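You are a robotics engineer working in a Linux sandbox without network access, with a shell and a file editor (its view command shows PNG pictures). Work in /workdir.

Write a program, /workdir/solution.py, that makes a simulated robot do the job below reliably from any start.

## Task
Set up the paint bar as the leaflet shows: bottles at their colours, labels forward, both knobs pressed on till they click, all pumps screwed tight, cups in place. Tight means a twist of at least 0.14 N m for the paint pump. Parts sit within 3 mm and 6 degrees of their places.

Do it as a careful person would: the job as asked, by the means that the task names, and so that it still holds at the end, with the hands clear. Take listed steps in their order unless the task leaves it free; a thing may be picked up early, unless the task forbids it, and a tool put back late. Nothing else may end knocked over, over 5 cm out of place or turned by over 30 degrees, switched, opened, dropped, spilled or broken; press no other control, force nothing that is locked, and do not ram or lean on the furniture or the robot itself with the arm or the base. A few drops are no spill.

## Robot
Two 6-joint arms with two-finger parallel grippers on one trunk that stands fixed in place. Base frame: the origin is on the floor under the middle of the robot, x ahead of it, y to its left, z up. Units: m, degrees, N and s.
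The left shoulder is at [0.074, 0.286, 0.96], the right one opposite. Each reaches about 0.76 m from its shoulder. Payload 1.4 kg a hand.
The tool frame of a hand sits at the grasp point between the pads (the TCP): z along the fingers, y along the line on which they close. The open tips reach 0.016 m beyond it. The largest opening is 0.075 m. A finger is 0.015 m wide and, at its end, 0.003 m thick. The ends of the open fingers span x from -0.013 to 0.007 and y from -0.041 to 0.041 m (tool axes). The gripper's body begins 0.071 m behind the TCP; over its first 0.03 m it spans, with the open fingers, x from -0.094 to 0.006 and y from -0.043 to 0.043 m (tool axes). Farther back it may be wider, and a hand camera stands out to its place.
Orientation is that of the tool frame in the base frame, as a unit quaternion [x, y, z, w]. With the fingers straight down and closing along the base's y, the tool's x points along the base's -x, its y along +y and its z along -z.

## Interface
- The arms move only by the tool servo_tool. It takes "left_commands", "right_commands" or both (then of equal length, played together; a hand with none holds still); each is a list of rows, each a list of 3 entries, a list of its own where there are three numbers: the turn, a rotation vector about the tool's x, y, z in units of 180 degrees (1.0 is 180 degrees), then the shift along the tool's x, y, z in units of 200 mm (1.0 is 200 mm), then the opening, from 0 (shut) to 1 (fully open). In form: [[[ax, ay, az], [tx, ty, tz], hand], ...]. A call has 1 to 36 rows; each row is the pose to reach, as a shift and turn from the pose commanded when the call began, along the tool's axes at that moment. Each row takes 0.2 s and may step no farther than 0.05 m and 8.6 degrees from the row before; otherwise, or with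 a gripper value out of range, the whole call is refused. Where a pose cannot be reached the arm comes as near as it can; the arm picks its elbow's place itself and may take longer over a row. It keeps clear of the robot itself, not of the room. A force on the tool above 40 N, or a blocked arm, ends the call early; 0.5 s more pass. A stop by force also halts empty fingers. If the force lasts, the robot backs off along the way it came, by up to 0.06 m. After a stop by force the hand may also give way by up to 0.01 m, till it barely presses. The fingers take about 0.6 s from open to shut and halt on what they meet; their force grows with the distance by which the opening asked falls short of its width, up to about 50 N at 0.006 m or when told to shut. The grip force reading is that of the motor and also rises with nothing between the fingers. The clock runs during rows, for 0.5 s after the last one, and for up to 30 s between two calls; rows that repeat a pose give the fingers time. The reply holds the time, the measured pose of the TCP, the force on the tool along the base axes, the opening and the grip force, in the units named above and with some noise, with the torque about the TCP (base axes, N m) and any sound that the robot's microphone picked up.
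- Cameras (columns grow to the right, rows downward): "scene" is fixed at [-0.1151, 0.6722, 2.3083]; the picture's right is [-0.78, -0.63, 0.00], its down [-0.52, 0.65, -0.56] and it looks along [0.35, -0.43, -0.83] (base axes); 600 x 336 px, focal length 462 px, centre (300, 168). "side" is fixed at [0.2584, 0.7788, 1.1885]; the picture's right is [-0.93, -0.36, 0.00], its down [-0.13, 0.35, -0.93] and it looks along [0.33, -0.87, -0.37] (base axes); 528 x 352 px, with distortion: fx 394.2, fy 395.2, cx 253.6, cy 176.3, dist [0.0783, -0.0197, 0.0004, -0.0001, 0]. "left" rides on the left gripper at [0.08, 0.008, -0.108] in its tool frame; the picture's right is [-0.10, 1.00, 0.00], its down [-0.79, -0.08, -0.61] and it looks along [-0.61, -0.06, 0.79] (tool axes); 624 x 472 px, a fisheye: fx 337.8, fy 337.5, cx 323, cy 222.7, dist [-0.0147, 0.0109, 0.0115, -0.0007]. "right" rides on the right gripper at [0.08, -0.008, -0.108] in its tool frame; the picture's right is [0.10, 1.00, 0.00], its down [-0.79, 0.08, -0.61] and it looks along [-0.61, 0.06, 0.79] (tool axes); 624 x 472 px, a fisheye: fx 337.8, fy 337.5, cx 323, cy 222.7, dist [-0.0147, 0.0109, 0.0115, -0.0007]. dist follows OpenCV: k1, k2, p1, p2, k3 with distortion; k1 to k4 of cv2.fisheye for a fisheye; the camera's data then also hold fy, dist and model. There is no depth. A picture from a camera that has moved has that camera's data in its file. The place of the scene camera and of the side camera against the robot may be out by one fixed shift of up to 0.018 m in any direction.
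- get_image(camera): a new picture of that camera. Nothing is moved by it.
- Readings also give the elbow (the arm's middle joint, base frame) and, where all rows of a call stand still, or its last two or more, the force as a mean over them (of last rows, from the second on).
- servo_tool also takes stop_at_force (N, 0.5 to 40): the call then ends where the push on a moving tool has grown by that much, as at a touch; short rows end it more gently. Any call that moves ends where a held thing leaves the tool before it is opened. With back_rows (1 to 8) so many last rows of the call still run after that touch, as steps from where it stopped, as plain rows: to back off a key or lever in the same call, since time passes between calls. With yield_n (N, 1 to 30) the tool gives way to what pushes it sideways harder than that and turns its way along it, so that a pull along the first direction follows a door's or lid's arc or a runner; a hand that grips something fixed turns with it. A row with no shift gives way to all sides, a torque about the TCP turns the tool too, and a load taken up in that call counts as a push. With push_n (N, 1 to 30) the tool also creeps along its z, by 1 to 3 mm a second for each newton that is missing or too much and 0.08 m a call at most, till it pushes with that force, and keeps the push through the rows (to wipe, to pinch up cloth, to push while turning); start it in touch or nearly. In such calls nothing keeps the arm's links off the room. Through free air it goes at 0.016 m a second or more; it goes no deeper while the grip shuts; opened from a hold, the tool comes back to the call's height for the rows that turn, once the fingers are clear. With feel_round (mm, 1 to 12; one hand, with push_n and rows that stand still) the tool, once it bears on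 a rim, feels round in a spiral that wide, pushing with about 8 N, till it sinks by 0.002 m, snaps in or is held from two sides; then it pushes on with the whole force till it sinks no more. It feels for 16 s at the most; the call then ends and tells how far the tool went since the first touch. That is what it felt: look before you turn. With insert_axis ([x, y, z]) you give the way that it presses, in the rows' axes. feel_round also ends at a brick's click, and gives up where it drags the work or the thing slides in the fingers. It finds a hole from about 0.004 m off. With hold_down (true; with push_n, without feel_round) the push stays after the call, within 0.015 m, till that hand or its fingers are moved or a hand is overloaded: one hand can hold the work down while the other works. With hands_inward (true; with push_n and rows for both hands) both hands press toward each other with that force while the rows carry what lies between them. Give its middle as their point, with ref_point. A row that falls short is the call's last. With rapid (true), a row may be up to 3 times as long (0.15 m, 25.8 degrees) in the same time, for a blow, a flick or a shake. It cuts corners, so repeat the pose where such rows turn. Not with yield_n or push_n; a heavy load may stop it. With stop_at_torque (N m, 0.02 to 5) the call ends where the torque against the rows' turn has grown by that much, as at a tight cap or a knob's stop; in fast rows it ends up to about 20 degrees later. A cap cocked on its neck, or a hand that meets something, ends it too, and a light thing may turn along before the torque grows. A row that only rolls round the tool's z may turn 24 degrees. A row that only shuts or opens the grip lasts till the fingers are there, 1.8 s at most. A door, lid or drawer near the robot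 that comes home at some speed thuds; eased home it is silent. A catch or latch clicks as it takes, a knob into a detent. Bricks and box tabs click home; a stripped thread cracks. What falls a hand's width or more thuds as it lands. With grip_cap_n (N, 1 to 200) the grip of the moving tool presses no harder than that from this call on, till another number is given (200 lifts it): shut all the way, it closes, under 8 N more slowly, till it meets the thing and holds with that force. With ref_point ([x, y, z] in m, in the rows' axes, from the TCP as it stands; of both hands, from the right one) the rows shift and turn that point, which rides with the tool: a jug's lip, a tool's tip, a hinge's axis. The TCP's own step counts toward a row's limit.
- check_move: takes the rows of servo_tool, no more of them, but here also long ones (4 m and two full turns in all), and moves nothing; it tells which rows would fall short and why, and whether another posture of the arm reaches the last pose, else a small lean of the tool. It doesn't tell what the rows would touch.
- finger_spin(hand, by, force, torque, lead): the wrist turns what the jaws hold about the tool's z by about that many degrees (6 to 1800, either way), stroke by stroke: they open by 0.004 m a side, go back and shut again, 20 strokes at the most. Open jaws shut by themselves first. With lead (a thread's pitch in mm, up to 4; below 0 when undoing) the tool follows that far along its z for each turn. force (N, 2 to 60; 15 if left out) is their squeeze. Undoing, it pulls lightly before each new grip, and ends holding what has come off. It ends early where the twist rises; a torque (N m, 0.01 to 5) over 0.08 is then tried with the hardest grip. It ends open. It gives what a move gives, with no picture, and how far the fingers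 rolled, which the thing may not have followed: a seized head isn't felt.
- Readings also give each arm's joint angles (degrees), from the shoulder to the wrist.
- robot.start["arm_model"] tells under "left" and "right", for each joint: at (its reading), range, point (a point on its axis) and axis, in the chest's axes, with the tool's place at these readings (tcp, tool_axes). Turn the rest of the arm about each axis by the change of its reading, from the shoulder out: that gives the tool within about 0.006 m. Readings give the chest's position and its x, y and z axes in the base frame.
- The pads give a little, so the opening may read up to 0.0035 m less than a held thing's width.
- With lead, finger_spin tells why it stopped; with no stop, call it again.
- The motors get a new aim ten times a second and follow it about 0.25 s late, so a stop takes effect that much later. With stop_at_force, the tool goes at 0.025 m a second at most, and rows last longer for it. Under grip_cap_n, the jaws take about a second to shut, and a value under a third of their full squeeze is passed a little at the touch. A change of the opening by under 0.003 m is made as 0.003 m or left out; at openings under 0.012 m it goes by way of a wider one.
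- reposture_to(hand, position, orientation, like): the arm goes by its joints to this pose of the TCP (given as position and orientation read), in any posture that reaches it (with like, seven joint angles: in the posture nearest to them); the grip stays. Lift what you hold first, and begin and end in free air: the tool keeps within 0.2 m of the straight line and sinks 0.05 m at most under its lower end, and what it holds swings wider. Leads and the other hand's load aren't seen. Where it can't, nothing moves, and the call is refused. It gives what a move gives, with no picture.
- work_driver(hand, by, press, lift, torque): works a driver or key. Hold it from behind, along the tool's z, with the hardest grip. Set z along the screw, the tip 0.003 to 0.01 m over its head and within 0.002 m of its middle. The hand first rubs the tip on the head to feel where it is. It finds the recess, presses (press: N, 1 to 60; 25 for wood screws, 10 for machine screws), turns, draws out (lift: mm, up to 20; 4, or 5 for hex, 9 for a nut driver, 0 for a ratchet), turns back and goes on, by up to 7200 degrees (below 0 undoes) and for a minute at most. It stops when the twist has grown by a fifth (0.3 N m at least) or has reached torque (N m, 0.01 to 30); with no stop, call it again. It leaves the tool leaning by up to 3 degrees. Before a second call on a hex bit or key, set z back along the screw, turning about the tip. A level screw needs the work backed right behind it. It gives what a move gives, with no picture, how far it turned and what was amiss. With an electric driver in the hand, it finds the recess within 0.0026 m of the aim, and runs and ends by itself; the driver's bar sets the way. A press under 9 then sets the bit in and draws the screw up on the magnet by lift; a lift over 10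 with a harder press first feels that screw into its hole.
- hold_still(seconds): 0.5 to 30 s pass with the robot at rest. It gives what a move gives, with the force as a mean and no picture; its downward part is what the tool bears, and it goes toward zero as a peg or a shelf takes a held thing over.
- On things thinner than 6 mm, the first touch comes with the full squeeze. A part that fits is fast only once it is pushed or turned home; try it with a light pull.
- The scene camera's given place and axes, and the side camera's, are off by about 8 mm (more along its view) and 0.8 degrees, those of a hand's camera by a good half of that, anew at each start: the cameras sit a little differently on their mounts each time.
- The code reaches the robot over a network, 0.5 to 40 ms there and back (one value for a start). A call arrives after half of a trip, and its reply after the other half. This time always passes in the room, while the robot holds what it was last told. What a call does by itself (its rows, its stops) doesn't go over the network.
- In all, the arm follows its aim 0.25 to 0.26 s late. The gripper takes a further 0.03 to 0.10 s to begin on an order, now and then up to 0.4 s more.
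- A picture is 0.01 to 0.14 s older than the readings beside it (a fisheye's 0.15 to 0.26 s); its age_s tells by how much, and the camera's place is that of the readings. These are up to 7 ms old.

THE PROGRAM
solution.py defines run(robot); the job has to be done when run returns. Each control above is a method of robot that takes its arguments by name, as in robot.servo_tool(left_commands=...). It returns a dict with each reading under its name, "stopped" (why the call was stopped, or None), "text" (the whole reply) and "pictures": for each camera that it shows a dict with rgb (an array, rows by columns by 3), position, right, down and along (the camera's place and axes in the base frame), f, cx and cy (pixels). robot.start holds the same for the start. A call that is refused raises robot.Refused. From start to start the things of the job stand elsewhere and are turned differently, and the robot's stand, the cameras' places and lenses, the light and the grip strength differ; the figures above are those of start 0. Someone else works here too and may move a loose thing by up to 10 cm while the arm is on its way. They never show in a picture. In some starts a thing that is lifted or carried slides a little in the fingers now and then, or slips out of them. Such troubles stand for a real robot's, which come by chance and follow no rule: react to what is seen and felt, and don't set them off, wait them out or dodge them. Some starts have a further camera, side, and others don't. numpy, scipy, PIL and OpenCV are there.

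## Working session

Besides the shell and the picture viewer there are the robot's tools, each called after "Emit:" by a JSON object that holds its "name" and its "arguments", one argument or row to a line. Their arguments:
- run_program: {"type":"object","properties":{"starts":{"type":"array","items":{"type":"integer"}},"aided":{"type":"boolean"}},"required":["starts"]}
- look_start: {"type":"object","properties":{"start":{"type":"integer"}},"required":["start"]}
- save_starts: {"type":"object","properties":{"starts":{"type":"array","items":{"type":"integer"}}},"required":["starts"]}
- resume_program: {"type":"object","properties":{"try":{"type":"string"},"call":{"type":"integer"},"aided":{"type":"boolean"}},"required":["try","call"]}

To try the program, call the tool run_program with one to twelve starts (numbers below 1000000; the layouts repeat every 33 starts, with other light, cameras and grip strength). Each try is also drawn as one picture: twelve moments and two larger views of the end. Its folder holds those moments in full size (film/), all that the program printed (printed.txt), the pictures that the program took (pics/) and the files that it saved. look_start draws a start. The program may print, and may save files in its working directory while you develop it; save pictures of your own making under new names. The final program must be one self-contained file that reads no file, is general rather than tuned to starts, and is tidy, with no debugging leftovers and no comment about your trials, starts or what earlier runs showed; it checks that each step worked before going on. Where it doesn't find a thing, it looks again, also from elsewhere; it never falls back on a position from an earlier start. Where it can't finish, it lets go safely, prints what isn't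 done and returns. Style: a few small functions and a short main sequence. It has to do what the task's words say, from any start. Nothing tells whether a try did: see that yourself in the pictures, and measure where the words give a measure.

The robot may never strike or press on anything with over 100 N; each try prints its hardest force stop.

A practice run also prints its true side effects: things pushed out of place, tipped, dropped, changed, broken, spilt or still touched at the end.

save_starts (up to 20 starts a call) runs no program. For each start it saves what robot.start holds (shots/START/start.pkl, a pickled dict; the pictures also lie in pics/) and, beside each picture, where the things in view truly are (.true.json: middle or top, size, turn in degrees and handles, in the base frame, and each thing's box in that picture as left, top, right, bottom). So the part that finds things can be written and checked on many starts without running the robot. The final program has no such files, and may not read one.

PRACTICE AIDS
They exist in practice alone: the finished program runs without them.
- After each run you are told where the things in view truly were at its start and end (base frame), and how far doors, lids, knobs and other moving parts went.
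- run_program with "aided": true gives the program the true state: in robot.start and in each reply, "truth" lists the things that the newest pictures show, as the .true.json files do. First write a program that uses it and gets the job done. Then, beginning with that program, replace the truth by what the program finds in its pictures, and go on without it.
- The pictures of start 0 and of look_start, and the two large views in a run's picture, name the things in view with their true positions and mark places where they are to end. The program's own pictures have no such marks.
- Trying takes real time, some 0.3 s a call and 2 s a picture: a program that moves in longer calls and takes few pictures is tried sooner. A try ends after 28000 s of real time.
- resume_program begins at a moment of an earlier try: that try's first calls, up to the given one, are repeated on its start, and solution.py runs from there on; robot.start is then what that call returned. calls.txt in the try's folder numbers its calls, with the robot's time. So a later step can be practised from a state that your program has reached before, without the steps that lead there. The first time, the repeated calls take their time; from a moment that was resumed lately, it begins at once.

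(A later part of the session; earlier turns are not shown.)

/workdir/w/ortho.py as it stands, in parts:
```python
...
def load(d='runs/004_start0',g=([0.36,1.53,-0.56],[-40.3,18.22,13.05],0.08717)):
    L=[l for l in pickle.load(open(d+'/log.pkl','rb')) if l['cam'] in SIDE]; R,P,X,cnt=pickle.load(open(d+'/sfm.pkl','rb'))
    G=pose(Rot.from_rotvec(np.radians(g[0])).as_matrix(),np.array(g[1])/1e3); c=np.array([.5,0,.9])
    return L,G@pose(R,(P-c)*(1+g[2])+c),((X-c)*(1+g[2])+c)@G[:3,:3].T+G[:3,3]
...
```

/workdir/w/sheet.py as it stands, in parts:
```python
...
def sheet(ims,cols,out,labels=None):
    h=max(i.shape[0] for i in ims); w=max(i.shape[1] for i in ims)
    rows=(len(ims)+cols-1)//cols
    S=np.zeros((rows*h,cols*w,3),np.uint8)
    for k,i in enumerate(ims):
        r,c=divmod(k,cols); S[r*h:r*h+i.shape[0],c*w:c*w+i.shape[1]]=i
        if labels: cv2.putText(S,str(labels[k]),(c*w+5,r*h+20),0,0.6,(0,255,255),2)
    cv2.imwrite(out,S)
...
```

```bash
cd /workdir; ls; ls w src runs; cat src/00_head.py src/10_geometry.py
```

```text
pics
runs
shots
solution.py
src
start0
w
runs:
003_start0
004_start0
004_start13
004_start2
005_start0

src:
00_head.py
10_geometry.py
20_shapes.py

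w:
__pycache__
a.png
b.png
build.py
c.png
camfit.py
cams0.pkl
d.png
dev.py
errfit.py
gauge.py
gview.py
kin.py
meas.py
ortho.py
sfm.py
sheet.py
stats0.py
truth.py
up.py
"""Sets up the paint bar in the leaflet's order: bottles, neck plate, knobs, pumps, cup rail, cups."""
import cv2
import numpy as np
from scipy.spatial.transform import Rotation

cv2.setNumThreads(1)

# ---------------------------------------------------------------- poses

UP = np.array([0.0, 0.0, 1.0])
rad, deg, norm = np.radians, np.degrees, np.linalg.norm


def unit(v):
    return v / np.maximum(norm(v, axis=-1, keepdims=True), 1e-12)


def wrap(angle, period=2 * np.pi):
    return (angle + period / 2) % period - period / 2


def rot(axis, angle):
    """Rotation matrices about the x (0), y (1) or z (2) axis."""
    angle = np.asarray(angle, float)
    i, j = (axis + 1) % 3, (axis + 2) % 3
    R = np.zeros(angle.shape + (3, 3))
    R[..., axis, axis] = 1
    R[..., i, i] = R[..., j, j] = np.cos(angle)
    R[..., j, i] = np.sin(angle)
    R[..., i, j] = -np.sin(angle)
    return R


def pose(R=np.eye(3), p=(0, 0, 0)):
    R, p = np.asarray(R, float), np.asarray(p, float)
    T = np.zeros(np.broadcast_shapes(R.shape[:-2], p.shape[:-1]) + (4, 4))
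    T[..., :3, :3], T[..., :3, 3], T[..., 3, 3] = R, p, 1
    return T


def at(x=0.0, y=0.0, z=0.0, yaw=0.0):
    return pose(rot(2, yaw), np.stack(np.broadcast_arrays(x, y, z), -1))


def inv(T):
    R = np.swapaxes(T[..., :3, :3], -1, -2)
    return pose(R, -(R @ T[..., :3, 3:])[..., 0])


def apply(T, points):
    """Points (n, 3) under one pose or many: (..., n, 3)."""
    points = np.asarray(points, float)
    shift = T[..., :3, 3] if points.ndim == 1 else T[..., None, :3, 3]
    return points @ np.swapaxes(T[..., :3, :3], -1, -2) + shift


def shifted(T, by):
    return pose(T[..., :3, :3], T[..., :3, 3] + by)


def rotvec(R):
    return Rotation.from_matrix(R[..., :3, :3]).as_rotvec()


def nudged(T, step):
    """T turned about its own origin by step[:3] and shifted by step[3:], both in outer axes."""
    return pose(Rotation.from_rotvec(step[..., :3]).as_matrix() @ T[..., :3, :3], T[..., :3, 3] + step[..., 3:])


def gap(A, B):
    """The step that nudges A into B."""
    return np.concatenate([rotvec(B[..., :3, :3] @ np.swapaxes(A[..., :3, :3], -1, -2)), (B - A)[..., :3, 3]], -1)


def between(A, B, shares):
    return nudged(A, np.outer(shares, gap(A, B)))


def heading(T):
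    return np.arctan2(T[..., 1, 0], T[..., 0, 0])


def lean(T):
    return np.arccos(np.clip(T[..., 2, 2], -1, 1))


def grid(*axes):
    return [a.ravel() for a in np.meshgrid(*axes, indexing="ij")]


# ---------------------------------------------------------------- the arms' kinematics

SIDES = {"left": 1, "right": -1}
UPPER_ARM, FOREARM, ELBOW_BEND, WRIST = 0.264, 0.2522, rad(13.76), 0.0738
TCP_FROM_WRIST = np.array([0.044, 0.0, 0.1664])
JOINT_MIN = rad([-125, -60, 24, -88, -88, -118])
JOINT_MAX = rad([125, 118, 160, 88, 88, 118])


def shoulder(side):
    return np.array([0.06, 0.3 * SIDES[side], 0.96])


def chain(side, q):
    """The six joints' axes, a point on each, and the tool's pose."""
    q1, q2, q3, q4, q5, q6 = np.moveaxis(np.asarray(q, float), -1, 0)
    turret = rot(2, q1)
    wrist = turret @ rot(1, q2 + q3 + q4)
    tool = wrist @ rot(0, q5) @ rot(2, q6)
    p2 = shoulder(side) + 0.02 * turret[..., 0]
    p3 = p2 + UPPER_ARM * (turret @ rot(1, q2))[..., 2]
    p4 = p3 + FOREARM * (turret @ rot(1, q2 + q3 - ELBOW_BEND))[..., 2]
    p5 = p4 + WRIST * wrist[..., 2]
    across = turret[..., 1]
    axes = np.stack([turret[..., 2], across, across, across, wrist[..., 0], tool[..., 2]], -2)
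    points = np.stack([shoulder(side) + 0 * p2, p2, p3, p4, p5, p5], -2)
    return axes, points, pose(tool, p5 + tool @ TCP_FROM_WRIST)


def forward(side, q):
    return chain(side, q)[2]


def inverse(side, T):
    """Joint angles, elbow up; out of reach shows as an elbow below its range."""
    centre = T[..., :3, 3] - T[..., :3, :3] @ TCP_FROM_WRIST - shoulder(side)
    q1 = np.arctan2(centre[..., 1], centre[..., 0])
    M = rot(2, -q1) @ T[..., :3, :3]
    pitch = (np.arctan2(M[..., 0, 2], M[..., 2, 2]) + 0.3) % (2 * np.pi) - 0.3
    out = norm(centre[..., :2], axis=-1) - 0.02 - WRIST * np.sin(pitch)
    high = centre[..., 2] - WRIST * np.cos(pitch)
    cosine = (out ** 2 + high ** 2 - UPPER_ARM ** 2 - FOREARM ** 2) / (2 * UPPER_ARM * FOREARM)
    bend = np.where(cosine < 1, np.arccos(np.clip(cosine, -1, 1)), -np.sqrt(2 * abs(cosine - 1)))
    q2 = np.arctan2(out, high) - np.arctan2(FOREARM * np.sin(bend), UPPER_ARM + FOREARM * np.cos(bend))
    q3 = bend + ELBOW_BEND
    q5 = -np.arcsin(np.clip(M[..., 1, 2], -1, 1))
    return np.stack([q1, q2, q3, pitch - q2 - q3, q5, np.arctan2(M[..., 1, 0], M[..., 1, 1])], -1)


def joint_room(q):
    return np.minimum(q - JOINT_MIN, JOINT_MAX - q).min(-1)


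def jacobian(side, q, point):
    """How a frame at this point of the hand is nudged by each joint: (6, 6)."""
    axes, points, _ = chain(side, q)
    return np.concatenate([axes, np.cross(axes, point - points)], 1).T


def tool_pose(p, azimuth, tilt=0.0, roll=0.0):
    """Fingers down, then tilted to point towards the azimuth, then rolled."""
    return pose(rot(2, azimuth) @ rot(1, np.pi - np.asarray(tilt)) @ rot(2, roll), p)
```

```bash
cd /workdir; cat src/20_shapes.py; cat w/dev.py; cat w/build.py; cat w/truth.py; cat w/camfit.py | head -60
```

```text
# ---------------------------------------------------------------- shapes of the things

class Prism:
    """An upright prism over a rounded rectangle, sized in millimetres. With no height it is a
    mark on a face: a patch of paint or, with no paint, the rim of a hollow."""

    def __init__(self, paint, length, width, z0, z1, x=0.0, y=0.0, corner=0.0, flare=0.0, crisp=False):
        self.paint, self.crisp = paint, crisp
        self.middle, self.half = np.array([x, y]) / 1e3, np.array([length, width]) / 2e3
        self.z0, self.z1, self.corner, self.flare = z0 / 1e3, z1 / 1e3, corner / 1e3, flare / 2e3
        self.round = self.corner >= self.half.min()
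        self.rim, self.normals = self.outline()

    def support(self, normals):
        return self.middle + np.sign(normals) * (self.half - self.corner) + self.corner * normals

    def outline(self):
        if self.round:
            angles = np.linspace(0, 2 * np.pi, int(12 + 900 * self.corner), endpoint=False)
            normals = np.stack([np.cos(angles), np.sin(angles)], 1)
            return self.middle + self.corner * normals, normals
        points, normals = [], []
        for normal in np.array([[1.0, 0], [0, 1], [-1, 0], [0, -1]]):
            along = normal[::-1] * (self.half - self.corner)
            count = int(1 + 25 * np.sqrt(2 * norm(along)))
            points += [self.middle + normal * self.half + s * along for s in (np.arange(count) + 0.5) * 2 / count - 1]
            normals += [normal] * count
        return np.array(points), np.array(normals)

    def ring(self, z, grow=0.0):
        spread = grow + self.flare * (z - self.z0) / max(self.z1 - self.z0, 1e-9)
        return np.c_[self.rim + spread * self.normals, np.full(len(self.rim), z)]

    def limbs(self, eye):
        """The two upright outlines as seen from the eye: points, tangents, outward normals."""
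        slope = self.flare / (self.z1 - self.z0)
        shares = (np.arange(count := int(2 + 130 * (self.z1 - self.z0))) + 0.5) / count
        for turn in (1, -1):
            foot = self.middle
            for _ in range(3):
                sight = eye[:2] - foot
                tilt = np.clip(slope * (eye[2] - self.z0) / max(norm(sight), 1e-6), -1, 1)
                normal = rot(2, turn * np.arccos(tilt))[:2, :2] @ unit(sight)
                foot = self.support(normal)
            up = np.r_[self.flare * normal, self.z1 - self.z0]
            if abs(tilt) < 0.9:
                yield np.r_[foot, self.z0] + np.outer(shares, up), unit(up), np.r_[normal, 0]

    def edges(self, eye):
        """What the eye sees of it: (points, tangents, outward directions, paint inside or None)."""
        out = np.c_[self.normals, 0 * self.normals[:, 0]]
        along = np.cross(UP, out)
        if self.z0 == self.z1:
            if eye[2] > self.z1:
                yield self.ring(self.z1), along, out if self.paint else -out, self.paint
            return
        for z, way in ((self.z1, UP), (self.z0, -UP)):
            points = self.ring(z)
            wall = ((eye - points) * (out - UP * self.flare / (self.z1 - self.z0))).sum(1) > 0
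            if (eye - points[0]) @ way <= 0:
                yield points[wall], along[wall], way, self.paint
                continue
            yield points[~wall], along[~wall], out[~wall], self.paint
            if self.crisp and z == self.z1:
                wall &= (unit(eye - points) * out).sum(1) * (self.z1 - self.z0) > 0.007 * norm(eye - points, axis=1)
                yield points[wall], along[wall], out[wall], None
        for limb in self.limbs(eye):
            yield *limb, self.paint

    def distance(self, points):
        flare = self.flare * np.clip((points[..., 2] - self.z0) / (self.z1 - self.z0), 0, 1)
        d = abs(points[..., :2] - self.middle) - (self.half - self.corner)
        side = norm(np.maximum(d, 0), axis=-1) + np.minimum(d.max(-1), 0) - self.corner - flare
        end = np.maximum(self.z0 - points[..., 2], points[..., 2] - self.z1)
        return np.hypot(np.maximum(side, 0), np.maximum(end, 0)) + np.minimum(np.maximum(side, end), 0)

    def hides(self, eye, points):
        """Which of the points lie behind it, seen from the eye."""
        ray = points - eye + 1e-9
        half = self.half - 0.0005 - (0 if self.round else 0.3 * self.corner)
        low, high = np.r_[self.middle - half, self.z0 + 0.0005], np.r_[self.middle + half, self.z1 - 0.0005]
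        a, b = (low - eye) / ray, (high - eye) / ray
        enter, leave = np.minimum(a, b).max(1), np.maximum(a, b).min(1)
        if self.round:
            square = (ray[:, :2] ** 2).sum(1)
            nearest = ray[:, :2] @ (self.middle - eye[:2]) / square
            miss = norm(eye[:2] + nearest[:, None] * ray[:, :2] - self.middle, axis=1)
            chord = np.sqrt(np.maximum(half[0] ** 2 - miss ** 2, 0) / square)
            enter, leave = np.maximum(enter, nearest - chord), np.minimum(leave, nearest + chord)
        return np.maximum(enter, 0) < np.minimum(leave, 1)


def rod(paint, width, z0, z1, x=0.0, y=0.0, flare=0.0):
    return Prism(paint, width, width, z0, z1, x, y, width / 2, flare)


class Shape:
    def __init__(self, solids, marks=()):
        self.solids, self.marks = solids, marks
        corners = np.concatenate([s.ring(z) for s in solids for z in (s.z0, s.z1)])
        self.centre = (corners.min(0) + corners.max(0)) / 2
        self.half = (corners.max(0) - corners.min(0)) / 2

    def edges(self, eye):
        parts = [e for prism in (*self.solids, *self.marks) for e in prism.edges(eye)]
        points, tangents, outwards = (np.concatenate([np.broadcast_to(e[k], e[0].shape) for e in parts]) for k in range(3))
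        paints = np.concatenate([np.full(len(e[0]), PAINT.get(e[3], -1)) for e in parts])
        return points, tangents, outwards, paints

    def distance(self, points):
        return np.min([s.distance(points) for s in self.solids], 0)

    def hides(self, eye, points):
        return np.any([s.hides(eye, points) for s in self.solids], 0)


COLOURS = ("white", "yellow", "red", "blue")
STATIONS = (-99, -33, 33, 99)
POSTS = (-142, 142)
BACK_ROW, FRONT_ROW = 31, -28

BASE = Shape(
    [Prism("oak", 312, 134, 0, 24, crisp=True)]
    + [rod("steel", width, z0, z1, x, BACK_ROW) for x in POSTS for width, z0, z1 in ((12, 24, 117), (8, 117, 151))],
    [Prism(None, 49.4, 49.4, 24, 24, x, BACK_ROW) for x in STATIONS]
    + [Prism(None, 262, 48, 24, 24, 0, FRONT_ROW)]
    + [Prism(colour, 40, 10, 24, 24, x, -59.5) for colour, x in zip(COLOURS, STATIONS)])
BOTTLES = {colour: Shape([Prism(colour, 48, 48, 0, 106, corner=3), rod(colour, 22, 106, 136)], [rod(None, 18, 136, 136)])
           for colour in COLOURS}
PLATE = Shape([Prism("pine", 306, 42, 0, 8, crisp=True)],
              [rod(None, 28, 8, 8, x) for x in STATIONS] + [rod(None, 9, 8, 8, x) for x in POSTS])
RAIL = Shape([Prism("slate", 260, 46, 0, 16, crisp=True)], [rod(None, 34, 16, 16, x) for x in STATIONS])
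CUP = Shape([rod("cup", 30, 0, 32, flare=8)])
KNOB = Shape([rod("teal", 19, -15, 14)])
PUMP = Shape([rod("white", 6, -108.5, -34), rod("white", 12, -32, -9), rod("black", 33, -9, 9),
              rod("black", 9, 9, 23), rod("black", 21, 23, 34.5)])
RACK = Shape([Prism("pine", 292, 40, 97, 105, crisp=True)] + [Prism("pine", 8, 40, 0, 97, x) for x in (-142, 142)],
             [rod(None, 14, 105, 105, x) for x in (-109.5, -36.5, 36.5, 109.5)])


import sys,os,time,pickle
import numpy as np
from kin import *
def inv(T):
    R=np.swapaxes(T[...,:3,:3],-1,-2); return pose(R,-(R@T[...,:3,3:])[...,0])
def rv(R): return Rot.from_matrix(R).as_rotvec()
def tool(p,az,tilt=0,roll=0):
    return pose(rot(2,np.radians(az))@rot(1,np.pi-np.radians(tilt))@rot(2,np.radians(roll)),p)
class Rig:
    def __init__(s,robot): s.robot=robot; s.r=robot.start; s.grip={k:1.0 if robot.start[k+'_width']>0.07 else 0.0 for k in SIDE}; s.log=[]
    def T(s,side): return pose(Rot.from_quat(s.r[side+'_orientation']).as_matrix(),s.r[side+'_position'])
    def q(s,side): return joints(side,s.r[side+'_joint angles'])
    def rows(s,side,Ts,**kw):
        T0=inv(s.T(side)); rows=[]
        for T in Ts:
            D=T0@T; rows.append([(rv(D[:3,:3])/np.pi).tolist(),(D[:3,3]/0.2).tolist(),s.grip[side]])
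        t=time.time(); s.r=s.robot.servo_tool(**{side+'_commands':rows},**kw); s.dt=time.time()-t
        return s.r
    def move(s,side,T,step=0.03,ang=7,**kw):
        while True:
            q0=ik(side,s.T(side)); q1=ik(side,T); P=fk(side,np.linspace(q0,q1,50))
            L=np.linalg.norm(np.diff(P[:,:3,3],axis=0),axis=1).max()*49; A=np.degrees(np.linalg.norm(rv(np.swapaxes(P[:-1,:3,:3],1,2)@P[1:,:3,:3]),axis=1).max()*49)
            n=int(max(L/step,A/ang))+1
            Ts=fk(side,np.linspace(q0,q1,n+1))[1:]
            s.rows(side,Ts[:36],**kw)
            if n<=36 or s.r['stopped']: return s.r
    def line(s,side,T,step=0.01,ang=5,hold=0,**kw):
        T0=s.T(side); w=rv(T0[:3,:3].T@T[:3,:3]); d=T[:3,3]-T0[:3,3]
        n=min(36-hold,int(max(np.linalg.norm(d)/step,np.degrees(np.linalg.norm(w))/ang))+1)
        return s.rows(side,[pose(T0[:3,:3]@Rot.from_rotvec(w*k/n).as_matrix(),T0[:3,3]+d*k/n) for k in list(range(1,n+1))+[n]*hold],**kw)
    def shift(s,side,d,**kw):
        T=s.T(side); T[:3,3]+=d; return s.line(side,T,**kw)
    def hand(s,side,g,n=1,**kw):
        s.grip[side]=g; return s.rows(side,[s.T(side)]*n,**kw)
    def err(s,side,T):
        M=s.T(side); return 'err %s %s'%(np.round((M-T)[:3,3]*1e3,1),np.round(np.degrees(rv(M[:3,:3]@T[:3,:3].T)),2))
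    def state(s,side):
        r=s.r; return 't %.1f p %s F %s M %s w %.4f g %.1f stop %s %s'%(r['t'],r[side+'_position'],r[side+'_contact_force'],r[side+'_ft_torque'],r[side+'_width'],r[side+'_grasp_force'],r['stopped'],r.get('sound',''))
    def pic(s,cam,tag=''):
        t=time.time(); r=s.robot.get_image(camera=cam); s.dt=time.time()-t
        s.log.append(dict(tag=tag,cam=cam,pic=dict(r['pictures'][cam]),truth=r.get('truth'),r={k:v for k,v in s.r.items() if k!='pictures'}))
        return r
    def save(s,name): pickle.dump(s.log,open(name,'wb'))
import glob
def source(upto='99'): return ''.join(open(f).read() for f in sorted(glob.glob('/workdir/src/*.py')) if f.split('/')[-1][:2]<=upto)
if __name__=='__main__':
    import sys
    s=source()
    open('/workdir/w/sol.py','w').write(s)
    if len(sys.argv)>1: open('/workdir/solution.py','w').write(s+(open(sys.argv[1]).read() if sys.argv[1]!='final' else ''))
import json,glob,sys,pickle
def things(s):
    out=[]
    for f in sorted(glob.glob(f'/workdir/shots/{s}/pics/*.true.json')):
        for t in json.load(open(f))['things']:
            if not any(o['name']==t['name'] and o['centre']==t['centre'] for o in out): out.append(t)
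    return sorted(out,key=lambda t:t['name'])
if __name__=='__main__':
    for s in map(int,sys.argv[1:]):
        d=pickle.load(open(f'/workdir/shots/{s}/start.pkl','rb'))
        print('== start',s,d['left_position'],d['right_position'],d['chest position'],list(d['pictures']), d['pictures']['scene']['position'])
        for t in things(s): print('  ',t['name'].ljust(22),t['centre'],t['size'],t['yaw'],t['tilt'],t['foot_top_z'],{k:v for k,v in t.items() if k not in('name','centre','size','yaw','tilt','foot_top_z','box')} or '')
import json,pickle,sys,numpy as np,itertools
from scipy.spatial.transform import Rotation as Rot
from scipy.optimize import least_squares
def proj(pic,Rc,pc,X):
    P=(X-pc)@Rc
    if pic.get('model')=='fisheye':
        r=np.hypot(P[...,0],P[...,1])+1e-12; th=np.arctan2(r,P[...,2]); k=pic['dist']
        td=th*(1+k[0]*th**2+k[1]*th**4+k[2]*th**6+k[3]*th**8); s=td/r
        return np.stack([pic['cx']+pic['f']*s*P[...,0],pic['cy']+pic['fy']*s*P[...,1]],-1)
    x,y=P[...,0]/P[...,2],P[...,1]/P[...,2]
    if 'dist' in pic:
        k=pic['dist']; r2=x*x+y*y; g=1+k[0]*r2+k[1]*r2*r2+k[4]*r2**3
        x,y=x*g+2*k[2]*x*y+k[3]*(r2+2*x*x),y*g+k[2]*(r2+2*y*y)+2*k[3]*x*y
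    return np.stack([pic['cx']+pic['f']*x,pic['cy']+pic.get('fy',pic['f'])*y],-1)
C=np.array(list(itertools.product([-.5,.5],repeat=3)))
def corners(t): return np.array(t['centre'])+Rot.from_euler('z',t['yaw'],degrees=True).apply(C*t['size'])
def cam(pic): return np.array([pic['right'],pic['down'],pic['along']]).T,np.array(pic['position'])
def fit(pic,things,shape=(472,624)):
    R0,p0=cam(pic); T=[t for t in things if t['tilt']==0 and 'box' in t]
    if len(T)<3: return None
    X=np.array([corners(t) for t in T]); B=np.array([t['box'] for t in T],float)
    ok=(B>1)&(B<np.array([shape[1],shape[0]]*2)-2)
    def res(x):
        uv=proj(pic,Rot.from_rotvec(x[:3]).as_matrix()@R0,p0+x[3:],X)
        return (np.concatenate([uv.min(1),uv.max(1)],1)-B)[ok]
    s=least_squares(res,np.zeros(6),loss='soft_l1')
    return s.x,res(s.x),res(np.zeros(6))
if __name__=='__main__':
  for s in range(14):
    d=pickle.load(open(f'shots/{s}/start.pkl','rb'))
    for c in ('scene','left','right'):
        pic=d['pictures'][c]; th=json.load(open(f'shots/{s}/pics/000_{c}.true.json'))['things']
        f=fit(pic,th,pic['rgb'].shape)
        if f is None: continue
        x,r,r0=f
        extra=''
        if c!='scene':
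            R0,p0=cam(pic); tcp=np.array(d[c+'_position']); extra='tcp err %s'%np.round(1e3*(p0+x[3:]+Rot.from_rotvec(x[:3]).apply(tcp-p0)-tcp),1)
        print(s,c,len(r),'rms0 %.1f rms %.2f mean %.2f'%(np.std(r0),np.std(r),r.mean()),np.round(np.degrees(x[:3]),2),np.round(x[3:]*1e3,1),extra)
```

```bash
cd /workdir; ls start0/pics shots/0/pics pics; python w/truth.py 0 2; cat w/sheet.py w/up.py
```

```text
pics:

shots/0/pics:
000_left.json
000_left.png
000_left.true.json
000_right.json
000_right.png
000_right.true.json
000_scene.json
000_scene.png
000_scene.true.json
000_side.json
000_side.png
000_side.true.json

start0/pics:
000_left.json
000_left.png
000_right.json
000_right.png
000_scene.json
000_scene.png
000_side.json
000_side.png
== start 0 [0.2717, 0.0352, 1.0011] [0.2239, -0.5015, 0.9987] [0.0, -0.0, 0.9601] ['scene', 'right', 'left', 'side'] [-0.1151  0.6722  2.3083]
   blue paint bottle      [0.535, 0.313, 0.814] [0.048, 0.048, 0.136] -96.0 0 [0.746, 0.882] 
   cup rail               [0.51, 0.137, 0.754] [0.26, 0.046, 0.016] 0.0 0 [0.746, 0.762] 
   neck plate             [0.511, -0.309, 0.758] [0.306, 0.042, 0.008] 2.0 0 [0.754, 0.762] 
   paint bar base         [0.553, -0.079, 0.816] [0.312, 0.134, 0.152] -95.0 0 [0.74, 0.891] 
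   paint pump             [0.424, -0.411, 0.761] [0.033, 0.044, 0.143] -14.0 90 [0.739, 0.782] 
   paint pump             [0.486, -0.473, 0.823] [0.033, 0.044, 0.143] 2.0 0 [0.752, 0.895] 
   paint pump             [0.591, -0.43, 0.761] [0.033, 0.044, 0.143] -67.0 90 [0.739, 0.782] 
   paint pump             [0.727, -0.374, 0.755] [0.033, 0.044, 0.143] -25.0 90 [0.733, 0.776] 
   portion cup            [0.46, 0.313, 0.762] [0.038, 0.038, 0.032] -90.0 0 [0.746, 0.778] 
   portion cup            [0.457, 0.204, 0.762] [0.038, 0.038, 0.032] 136.0 0 [0.746, 0.778] 
   portion cup            [0.39, 0.313, 0.762] [0.038, 0.038, 0.032] -90.0 0 [0.746, 0.778] 
   portion cup            [0.372, 0.199, 0.762] [0.038, 0.038, 0.032] 154.0 0 [0.746, 0.778] 
   post knob              [0.463, -0.357, 0.755] [0.019, 0.019, 0.03] 37.0 90 [0.742, 0.767] 
   red paint bottle       [0.717, 0.285, 0.808] [0.048, 0.048, 0.136] -167.0 0 [0.74, 0.876] 
   white paint bottle     [0.726, 0.201, 0.808] [0.048, 0.048, 0.136] -83.0 0 [0.74, 0.876] 
   yellow paint bottle    [0.535, 0.225, 0.814] [0.048, 0.048, 0.136] -94.0 0 [0.746, 0.882] 
== start 2 [0.2717, 0.026, 0.9659] [0.3161, -0.3222, 0.9647] [0.0, 0.0, 0.96] ['scene', 'right', 'left', 'side'] [-0.0815  0.5789  1.8856]
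   blue paint bottle      [0.435, 0.313, 0.814] [0.048, 0.048, 0.136] -96.0 0 [0.746, 0.882] 
   cup rail               [0.41, 0.137, 0.754] [0.26, 0.046, 0.016] 0.0 0 [0.746, 0.762] 
   neck plate             [0.421, -0.294, 0.758] [0.306, 0.042, 0.008] -1.0 0 [0.754, 0.762] 
   paint bar base         [0.453, -0.077, 0.816] [0.312, 0.134, 0.152] -90.0 0 [0.74, 0.891] 
   paint pump             [0.283, -0.49, 0.761] [0.033, 0.044, 0.143] 94.0 90 [0.739, 0.782] 
   paint pump             [0.43, -0.493, 0.755] [0.033, 0.044, 0.143] -13.0 90 [0.733, 0.776] 
   paint pump             [0.475, -0.4, 0.761] [0.033, 0.044, 0.143] 5.0 90 [0.739, 0.782] 
   paint pump             [0.572, -0.417, 0.762] [0.033, 0.044, 0.143] -48.0 90 [0.743, 0.781] 
   portion cup            [0.36, 0.313, 0.762] [0.038, 0.038, 0.032] -90.0 0 [0.746, 0.778] 
   portion cup            [0.372, 0.199, 0.762] [0.038, 0.038, 0.032] -8.0 0 [0.746, 0.778] 
   portion cup            [0.29, 0.313, 0.762] [0.038, 0.038, 0.032] -90.0 0 [0.746, 0.778] 
   portion cup            [0.266, 0.232, 0.762] [0.038, 0.038, 0.032] -149.0 0 [0.746, 0.778] 
   post knob              [0.336, -0.383, 0.755] [0.019, 0.019, 0.03] -118.0 90 [0.742, 0.767] 
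   red paint bottle       [0.525, 0.313, 0.814] [0.048, 0.048, 0.136] -87.0 0 [0.746, 0.882] 
   white paint bottle     [0.618, 0.222, 0.808] [0.048, 0.048, 0.136] 54.0 0 [0.74, 0.876] 
   yellow paint bottle    [0.434, 0.201, 0.814] [0.048, 0.048, 0.136] 4.0 0 [0.746, 0.882] 
import sys, cv2, numpy as np
def sheet(ims,cols,out,labels=None):
    h=max(i.shape[0] for i in ims); w=max(i.shape[1] for i in ims)
    rows=(len(ims)+cols-1)//cols
    S=np.zeros((rows*h,cols*w,3),np.uint8)
    for k,i in enumerate(ims):
        r,c=divmod(k,cols); S[r*h:r*h+i.shape[0],c*w:c*w+i.shape[1]]=i
        if labels: cv2.putText(S,str(labels[k]),(c*w+5,r*h+20),0,0.6,(0,255,255),2)
    cv2.imwrite(out,S)
if __name__=='__main__':
    sheet([cv2.imread(f) for f in sys.argv[3:]],int(sys.argv[2]),sys.argv[1],[f.split('/')[-1][:-4] if 'shots' not in f else f.split('/')[1] for f in sys.argv[3:]])
import sys, cv2
# up.py in out scale [x0 y0 x1 y1] [rot]
im=cv2.imread(sys.argv[1]); s=float(sys.argv[3])
if len(sys.argv)>7:
    x0,y0,x1,y1=map(int,sys.argv[4:8]); im=im[y0:y1,x0:x1]
im=cv2.resize(im,None,fx=s,fy=s,interpolation=cv2.INTER_CUBIC)
if sys.argv[-1]=='rot': im=im[::-1,::-1]
cv2.imwrite(sys.argv[2],im)
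```

View /workdir/start0/pics/000_scene.png

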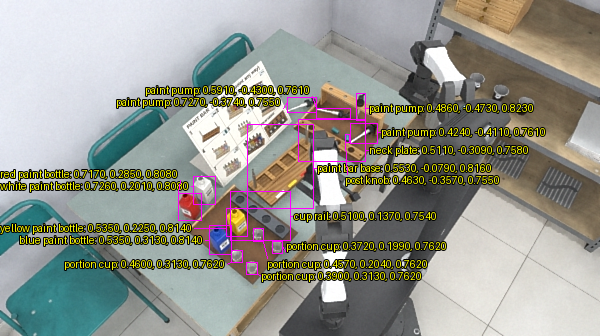

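```bash
cd /workdir; ls runs/004_start0 runs/004_start0/pics | head -60; cat solution.py | head -60; python w/sheet.py w/a.png 2 shots/0/pics/000_left.png shots/0/pics/000_right.png shots/2/pics/000_left.png shots/2/pics/000_right.png
```

```text
runs/004_start0:
calls.txt
film
film.png
log.pkl
pics
printed.txt
sfm.pkl
solution.py

runs/004_start0/pics:
000_left.json
000_left.png
000_right.json
000_right.png
000_scene.json
000_scene.png
000_side.json
000_side.png
004_scene.json
004_scene.png
006_left.json
006_left.png
009_left.json
009_left.png
011_left.json
011_left.png
013_left.json
013_left.png
016_left.json
016_left.png
018_left.json
018_left.png
020_left.json
020_left.png
023_left.json
023_left.png
025_left.json
025_left.png
027_left.json
027_left.png
030_left.json
030_left.png
032_left.json
032_left.png
034_left.json
034_left.png
036_left.json
036_left.png
039_left.json
039_left.png
041_left.json
041_left.png
043_left.json
043_left.png
047_right.json
047_right.png
049_right.json
049_right.png
052_right.json
import sys,os,time
def run(robot):
    sys.path.insert(0,'/workdir/w')
    from dev import Rig,tool,ik,fk,np,pose,rot,SIDE
    g=Rig(robot)
    base=[t for t in robot.start['truth'] if 'base' in t['name']][0]
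    B=pose(rot(2,np.radians(base['yaw'])),base['centre'][:2]+[0.74])
    p=(B@[0.14,0.035,0.075,1])[:3]
    s='right'
    g.move(s,tool(p+[-0.07,0,0.14],10,35)); 
    g.line(s,tool(p+[-0.06,0,0.02],10,35)); g.pic(s)
    g.line(s,tool(p+[0.005,0,0.0],10,35)); g.pic(s)
    g.hand(s,0,grip_cap_n=15); print(g.state(s)); g.pic(s)
    for k in range(4):
        g.shift(s,[-0.04,0.015,0]); print(g.state(s))
    g.hand(s,0,n=4); print(g.r['text'])
    g.hand(s,1); g.shift(s,[-0.03,0,0.14]); g.pic(s); g.pic('scene')
    # look at each gripper with the other camera
    g.move('left',tool([0.33,0.10,1.1],-90,80,0))
    g.move('right',tool([0.33,-0.20,1.1],0,50,0))
    for o in (1,0.5,0.25,0):
        g.hand('right',o); g.pic('left'); g.pic('right'); print(g.state('right'))
    for o in (1,0):
        g.hand('right',o)
        for T in (tool([0.33,-0.13,1.02],0,10,0),tool([0.36,-0.13,1.02],0,30,90),tool([0.36,-0.10,1.06],0,40,-90),tool([0.33,-0.12,1.06],80,80,0)):
            g.move('right',T); g.pic('left'); g.pic('right')
    g.save('log.pkl')
```

View /workdir/w/a.png

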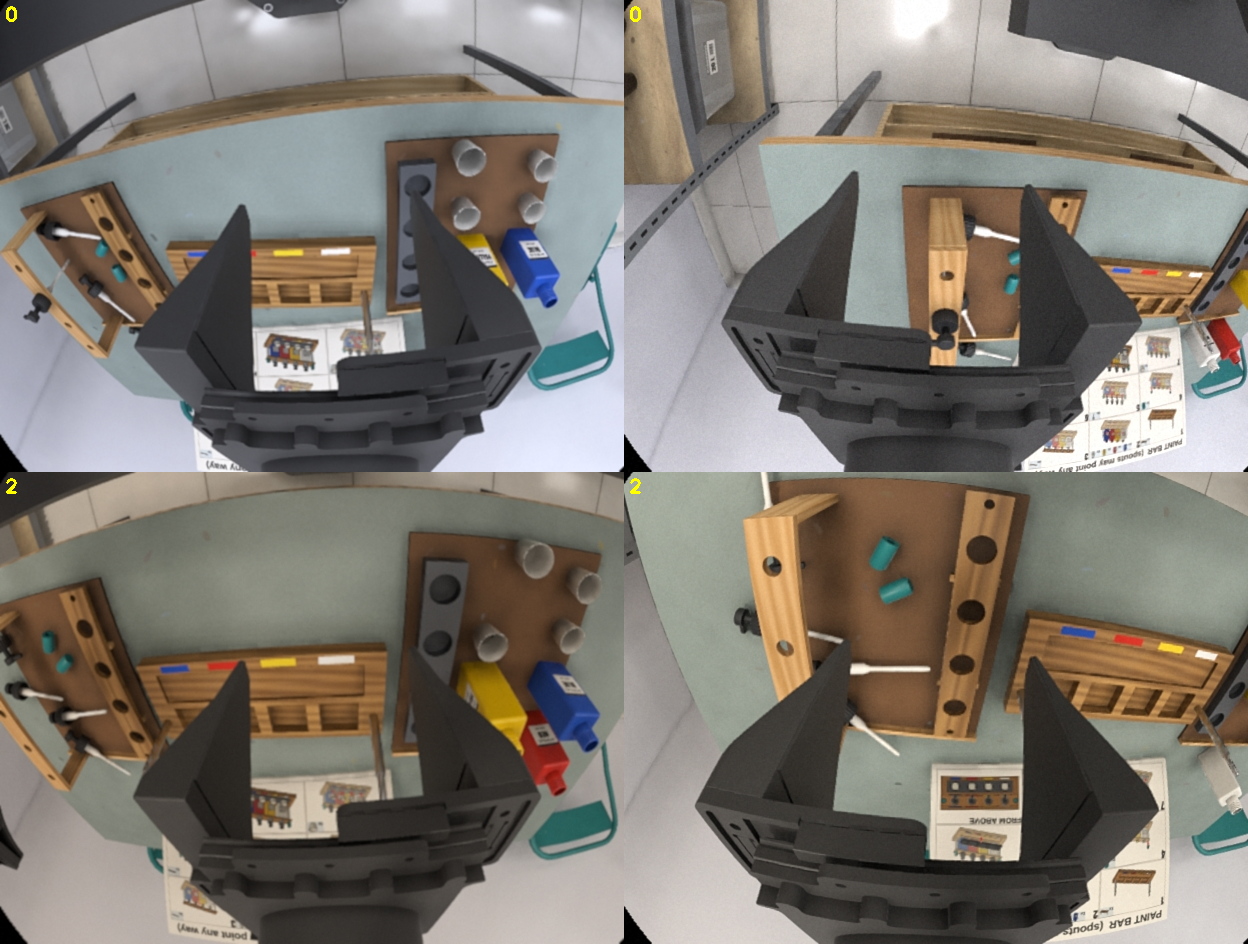

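```bash
cd /workdir; cat > w/t1.py <<'E'
import pickle,cv2,sys
sys.path.insert(0,'w')
from sheet import sheet
L=pickle.load(open('runs/005_start0/log.pkl','rb'))
sheet([L[i]['pic']['rgb'][...,::-1] for i in (6,8,10,12)],2,'w/a.png',[L[i]['r']['right_width'] for i in (6,8,10,12)])
E
python w/t1.py; cat w/errfit.py; cat w/kin.py | tail -22
```

```text
import sys,pickle,numpy as np
sys.path.insert(0,'/workdir/w')
from dev import *
from camfit import cam
from scipy.optimize import least_squares
np.set_printoptions(suppress=True,linewidth=170,precision=2)
def ex(x): return pose(Rot.from_rotvec(x[...,:3]).as_matrix(),x[...,3:])
def axes(side,q):
    q1,q2,q3,q4,q5,q6=q.T; R1=rot(2,q1); b=np.array([0.06,0.3*SIDE[side],0.96]); y=R1[:,:,1]; th=q2+q3+q4
    p2=b+0.02*R1[:,:,0]; p3=p2+UPPER*(R1@rot(1,q2))[:,:,2]; p4=p3+FORE*(R1@rot(1,q2+q3-BEND))[:,:,2]; R4=R1@rot(1,th); p5=p4+WRIST*R4[:,:,2]; T=fk(side,q)
    return np.stack([R1[:,:,2],y,y,y,R4[:,:,0],T[:,:3,2]],1),np.stack([b+0*p2,p2,p3,p4,p5,p5],1),T
def torque(side,q,load=0):
    A,P,T=axes(side,q); tau=np.zeros((len(q),6))
    for j,m,c in [(1,1.4,(P[:,1]+P[:,2])/2),(2,1.0,(P[:,2]+P[:,3])/2),(3,.45,(P[:,3]+P[:,4])/2),(4,.35,P[:,4]),(5,.75,(T@[-.04,0,-.1,1])[:,:3]),(5,load,T[:,:3,3])]:
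        tau[:,:j+1]+=(np.cross(c[:,None]-P,[0,0,-9.8*m])*A).sum(2)[:,:j+1]
    return tau
if __name__=='__main__':
  d=sys.argv[1]
  L=[l for l in pickle.load(open(d+'/log.pkl','rb')) if l['cam'] in SIDE]; R,P,X,cnt=pickle.load(open(d+'/sfm.pkl','rb'))
  D={}
  for s in SIDE:
    i=[k for k,l in enumerate(L) if l['cam']==s and cnt[k]>60]; q=np.array([joints(s,L[k]['r'][s+'_joint angles']) for k in i])
    T=np.array([pose(Rot.from_quat(L[k]['r'][s+'_orientation']).as_matrix(),L[k]['r'][s+'_position']) for k in i]); C=np.array([pose(*cam(L[k]['pic'])) for k in i])
    M=inv(T)@C; print(M.mean(0)[:3].round(4).tolist(),M.std(0).max())
    D[s]=(q,M.mean(0),pose(R[i],P[i]),torque(s,q),np.sign(np.diff(q,axis=0,prepend=q[:1])))
  for use in ['o','og','ogs','ogsb','ogsd','ogsk','ogsc']:
    def res(x,show=False):
        out=[]
        for n,s in enumerate(SIDE):
            q,M,C,tau,dq=D[s]; p=x[7+50*n:57+50*n]
            qq=q+p[:6]+('g' in use)*p[12:18]*tau+('s' in use)*p[18:24]*np.tanh(tau/0.05)+('d' in use)*p[24:30]*dq+('k' in use)*p[36:42]*q+('c' in use)*(p[36:42]*np.sin(q)+p[42:48]*np.cos(q))
            T=fk(s,qq)
            if 'b' in use: B=pose(np.eye(3),[.06,.3*SIDE[s],.92]); T=B@ex(p[30:36])@inv(B)@T
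            T=T@ex(p[6:12])@M; C2=C.copy(); C2[:,:3,3]=(C[:,:3,3]-[.5,0,.9])*(1+x[6])+[.5,0,.9]; C2=ex(x[:6])@C2
            e=np.c_[np.degrees(rv(C2[:,:3,:3]@np.swapaxes(T[:,:3,:3],1,2))),(C2-T)[:,:3,3]*1e3]
            if show:
                print(use,s,'rms',e.std(0),'off',np.degrees(p[:6]),'hand',np.degrees(p[6:9]),p[9:12]*1e3)
                for k,a in(('g',12),('s',18),('d',24),('k',36),('c',36),('c',42)):
                    if k in use: print('     ',k,np.degrees(p[a:a+6]))
            out.append((e*[5,5,5,1,1,1]).ravel())
        return np.concatenate(out+[x*20])
    s=least_squares(res,np.zeros(107)); res(s.x,True); print('gauge',np.degrees(s.x[:3]),s.x[3:7]*1e3)
    return pose(R,np.stack([0.06+r*np.cos(q1),0.3*SIDE[side]+r*np.sin(q1),z],-1)+R@TCP)
def ik(side,T):
    R=T[...,:3,:3]; W=T[...,:3,3]-R@TCP-[0.06,0.3*SIDE[side],0.96]
    q1=np.arctan2(W[...,1],W[...,0]); M=rot(2,-q1)@R
    th=np.arctan2(M[...,0,2],M[...,2,2]); th=(th+0.3)%(2*np.pi)-0.3
    q5=-np.arcsin(np.clip(M[...,1,2],-1,1)); q6=np.arctan2(M[...,1,0],M[...,1,1])
    r=np.hypot(W[...,0],W[...,1])-0.02-WRIST*np.sin(th); z=W[...,2]-WRIST*np.cos(th)
    c=(r*r+z*z-UPPER**2-FORE**2)/(2*UPPER*FORE)
    e=np.where(c<1,np.arccos(np.clip(c,-1,1)),-np.sqrt(2*np.abs(c-1)))
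    q2=np.arctan2(r,z)-np.arctan2(FORE*np.sin(e),UPPER+FORE*np.cos(e)); q3=e+BEND
    return np.stack([q1,q2,q3,th-q2-q3,q5,q6],-1)
def joints(side,a):
    a=np.radians(a); s=-SIDE[side]
    return np.array([s*a[0],a[1],a[3],a[4],s*(a[5]-np.pi/2),s*a[6]])
if __name__=='__main__':
    import pickle
    for s in range(0,33,4):
        d=pickle.load(open(f'shots/{s}/start.pkl','rb'))
        for side in SIDE:
            m=d['arm_model'][side]; T=pose(np.array(m['tool_axes']).T,np.array(m['tcp'])+d['chest position'])
            q=joints(side,m['at']); F=fk(side,q)
            print(side,np.round((F-T)[:3,3]*1e3,1),np.round(np.degrees(Rot.from_matrix(F[:3,:3].T@T[:3,:3]).as_rotvec()),2),np.round(np.degrees(ik(side,T)-q),2), np.round(np.degrees(q),1))
```

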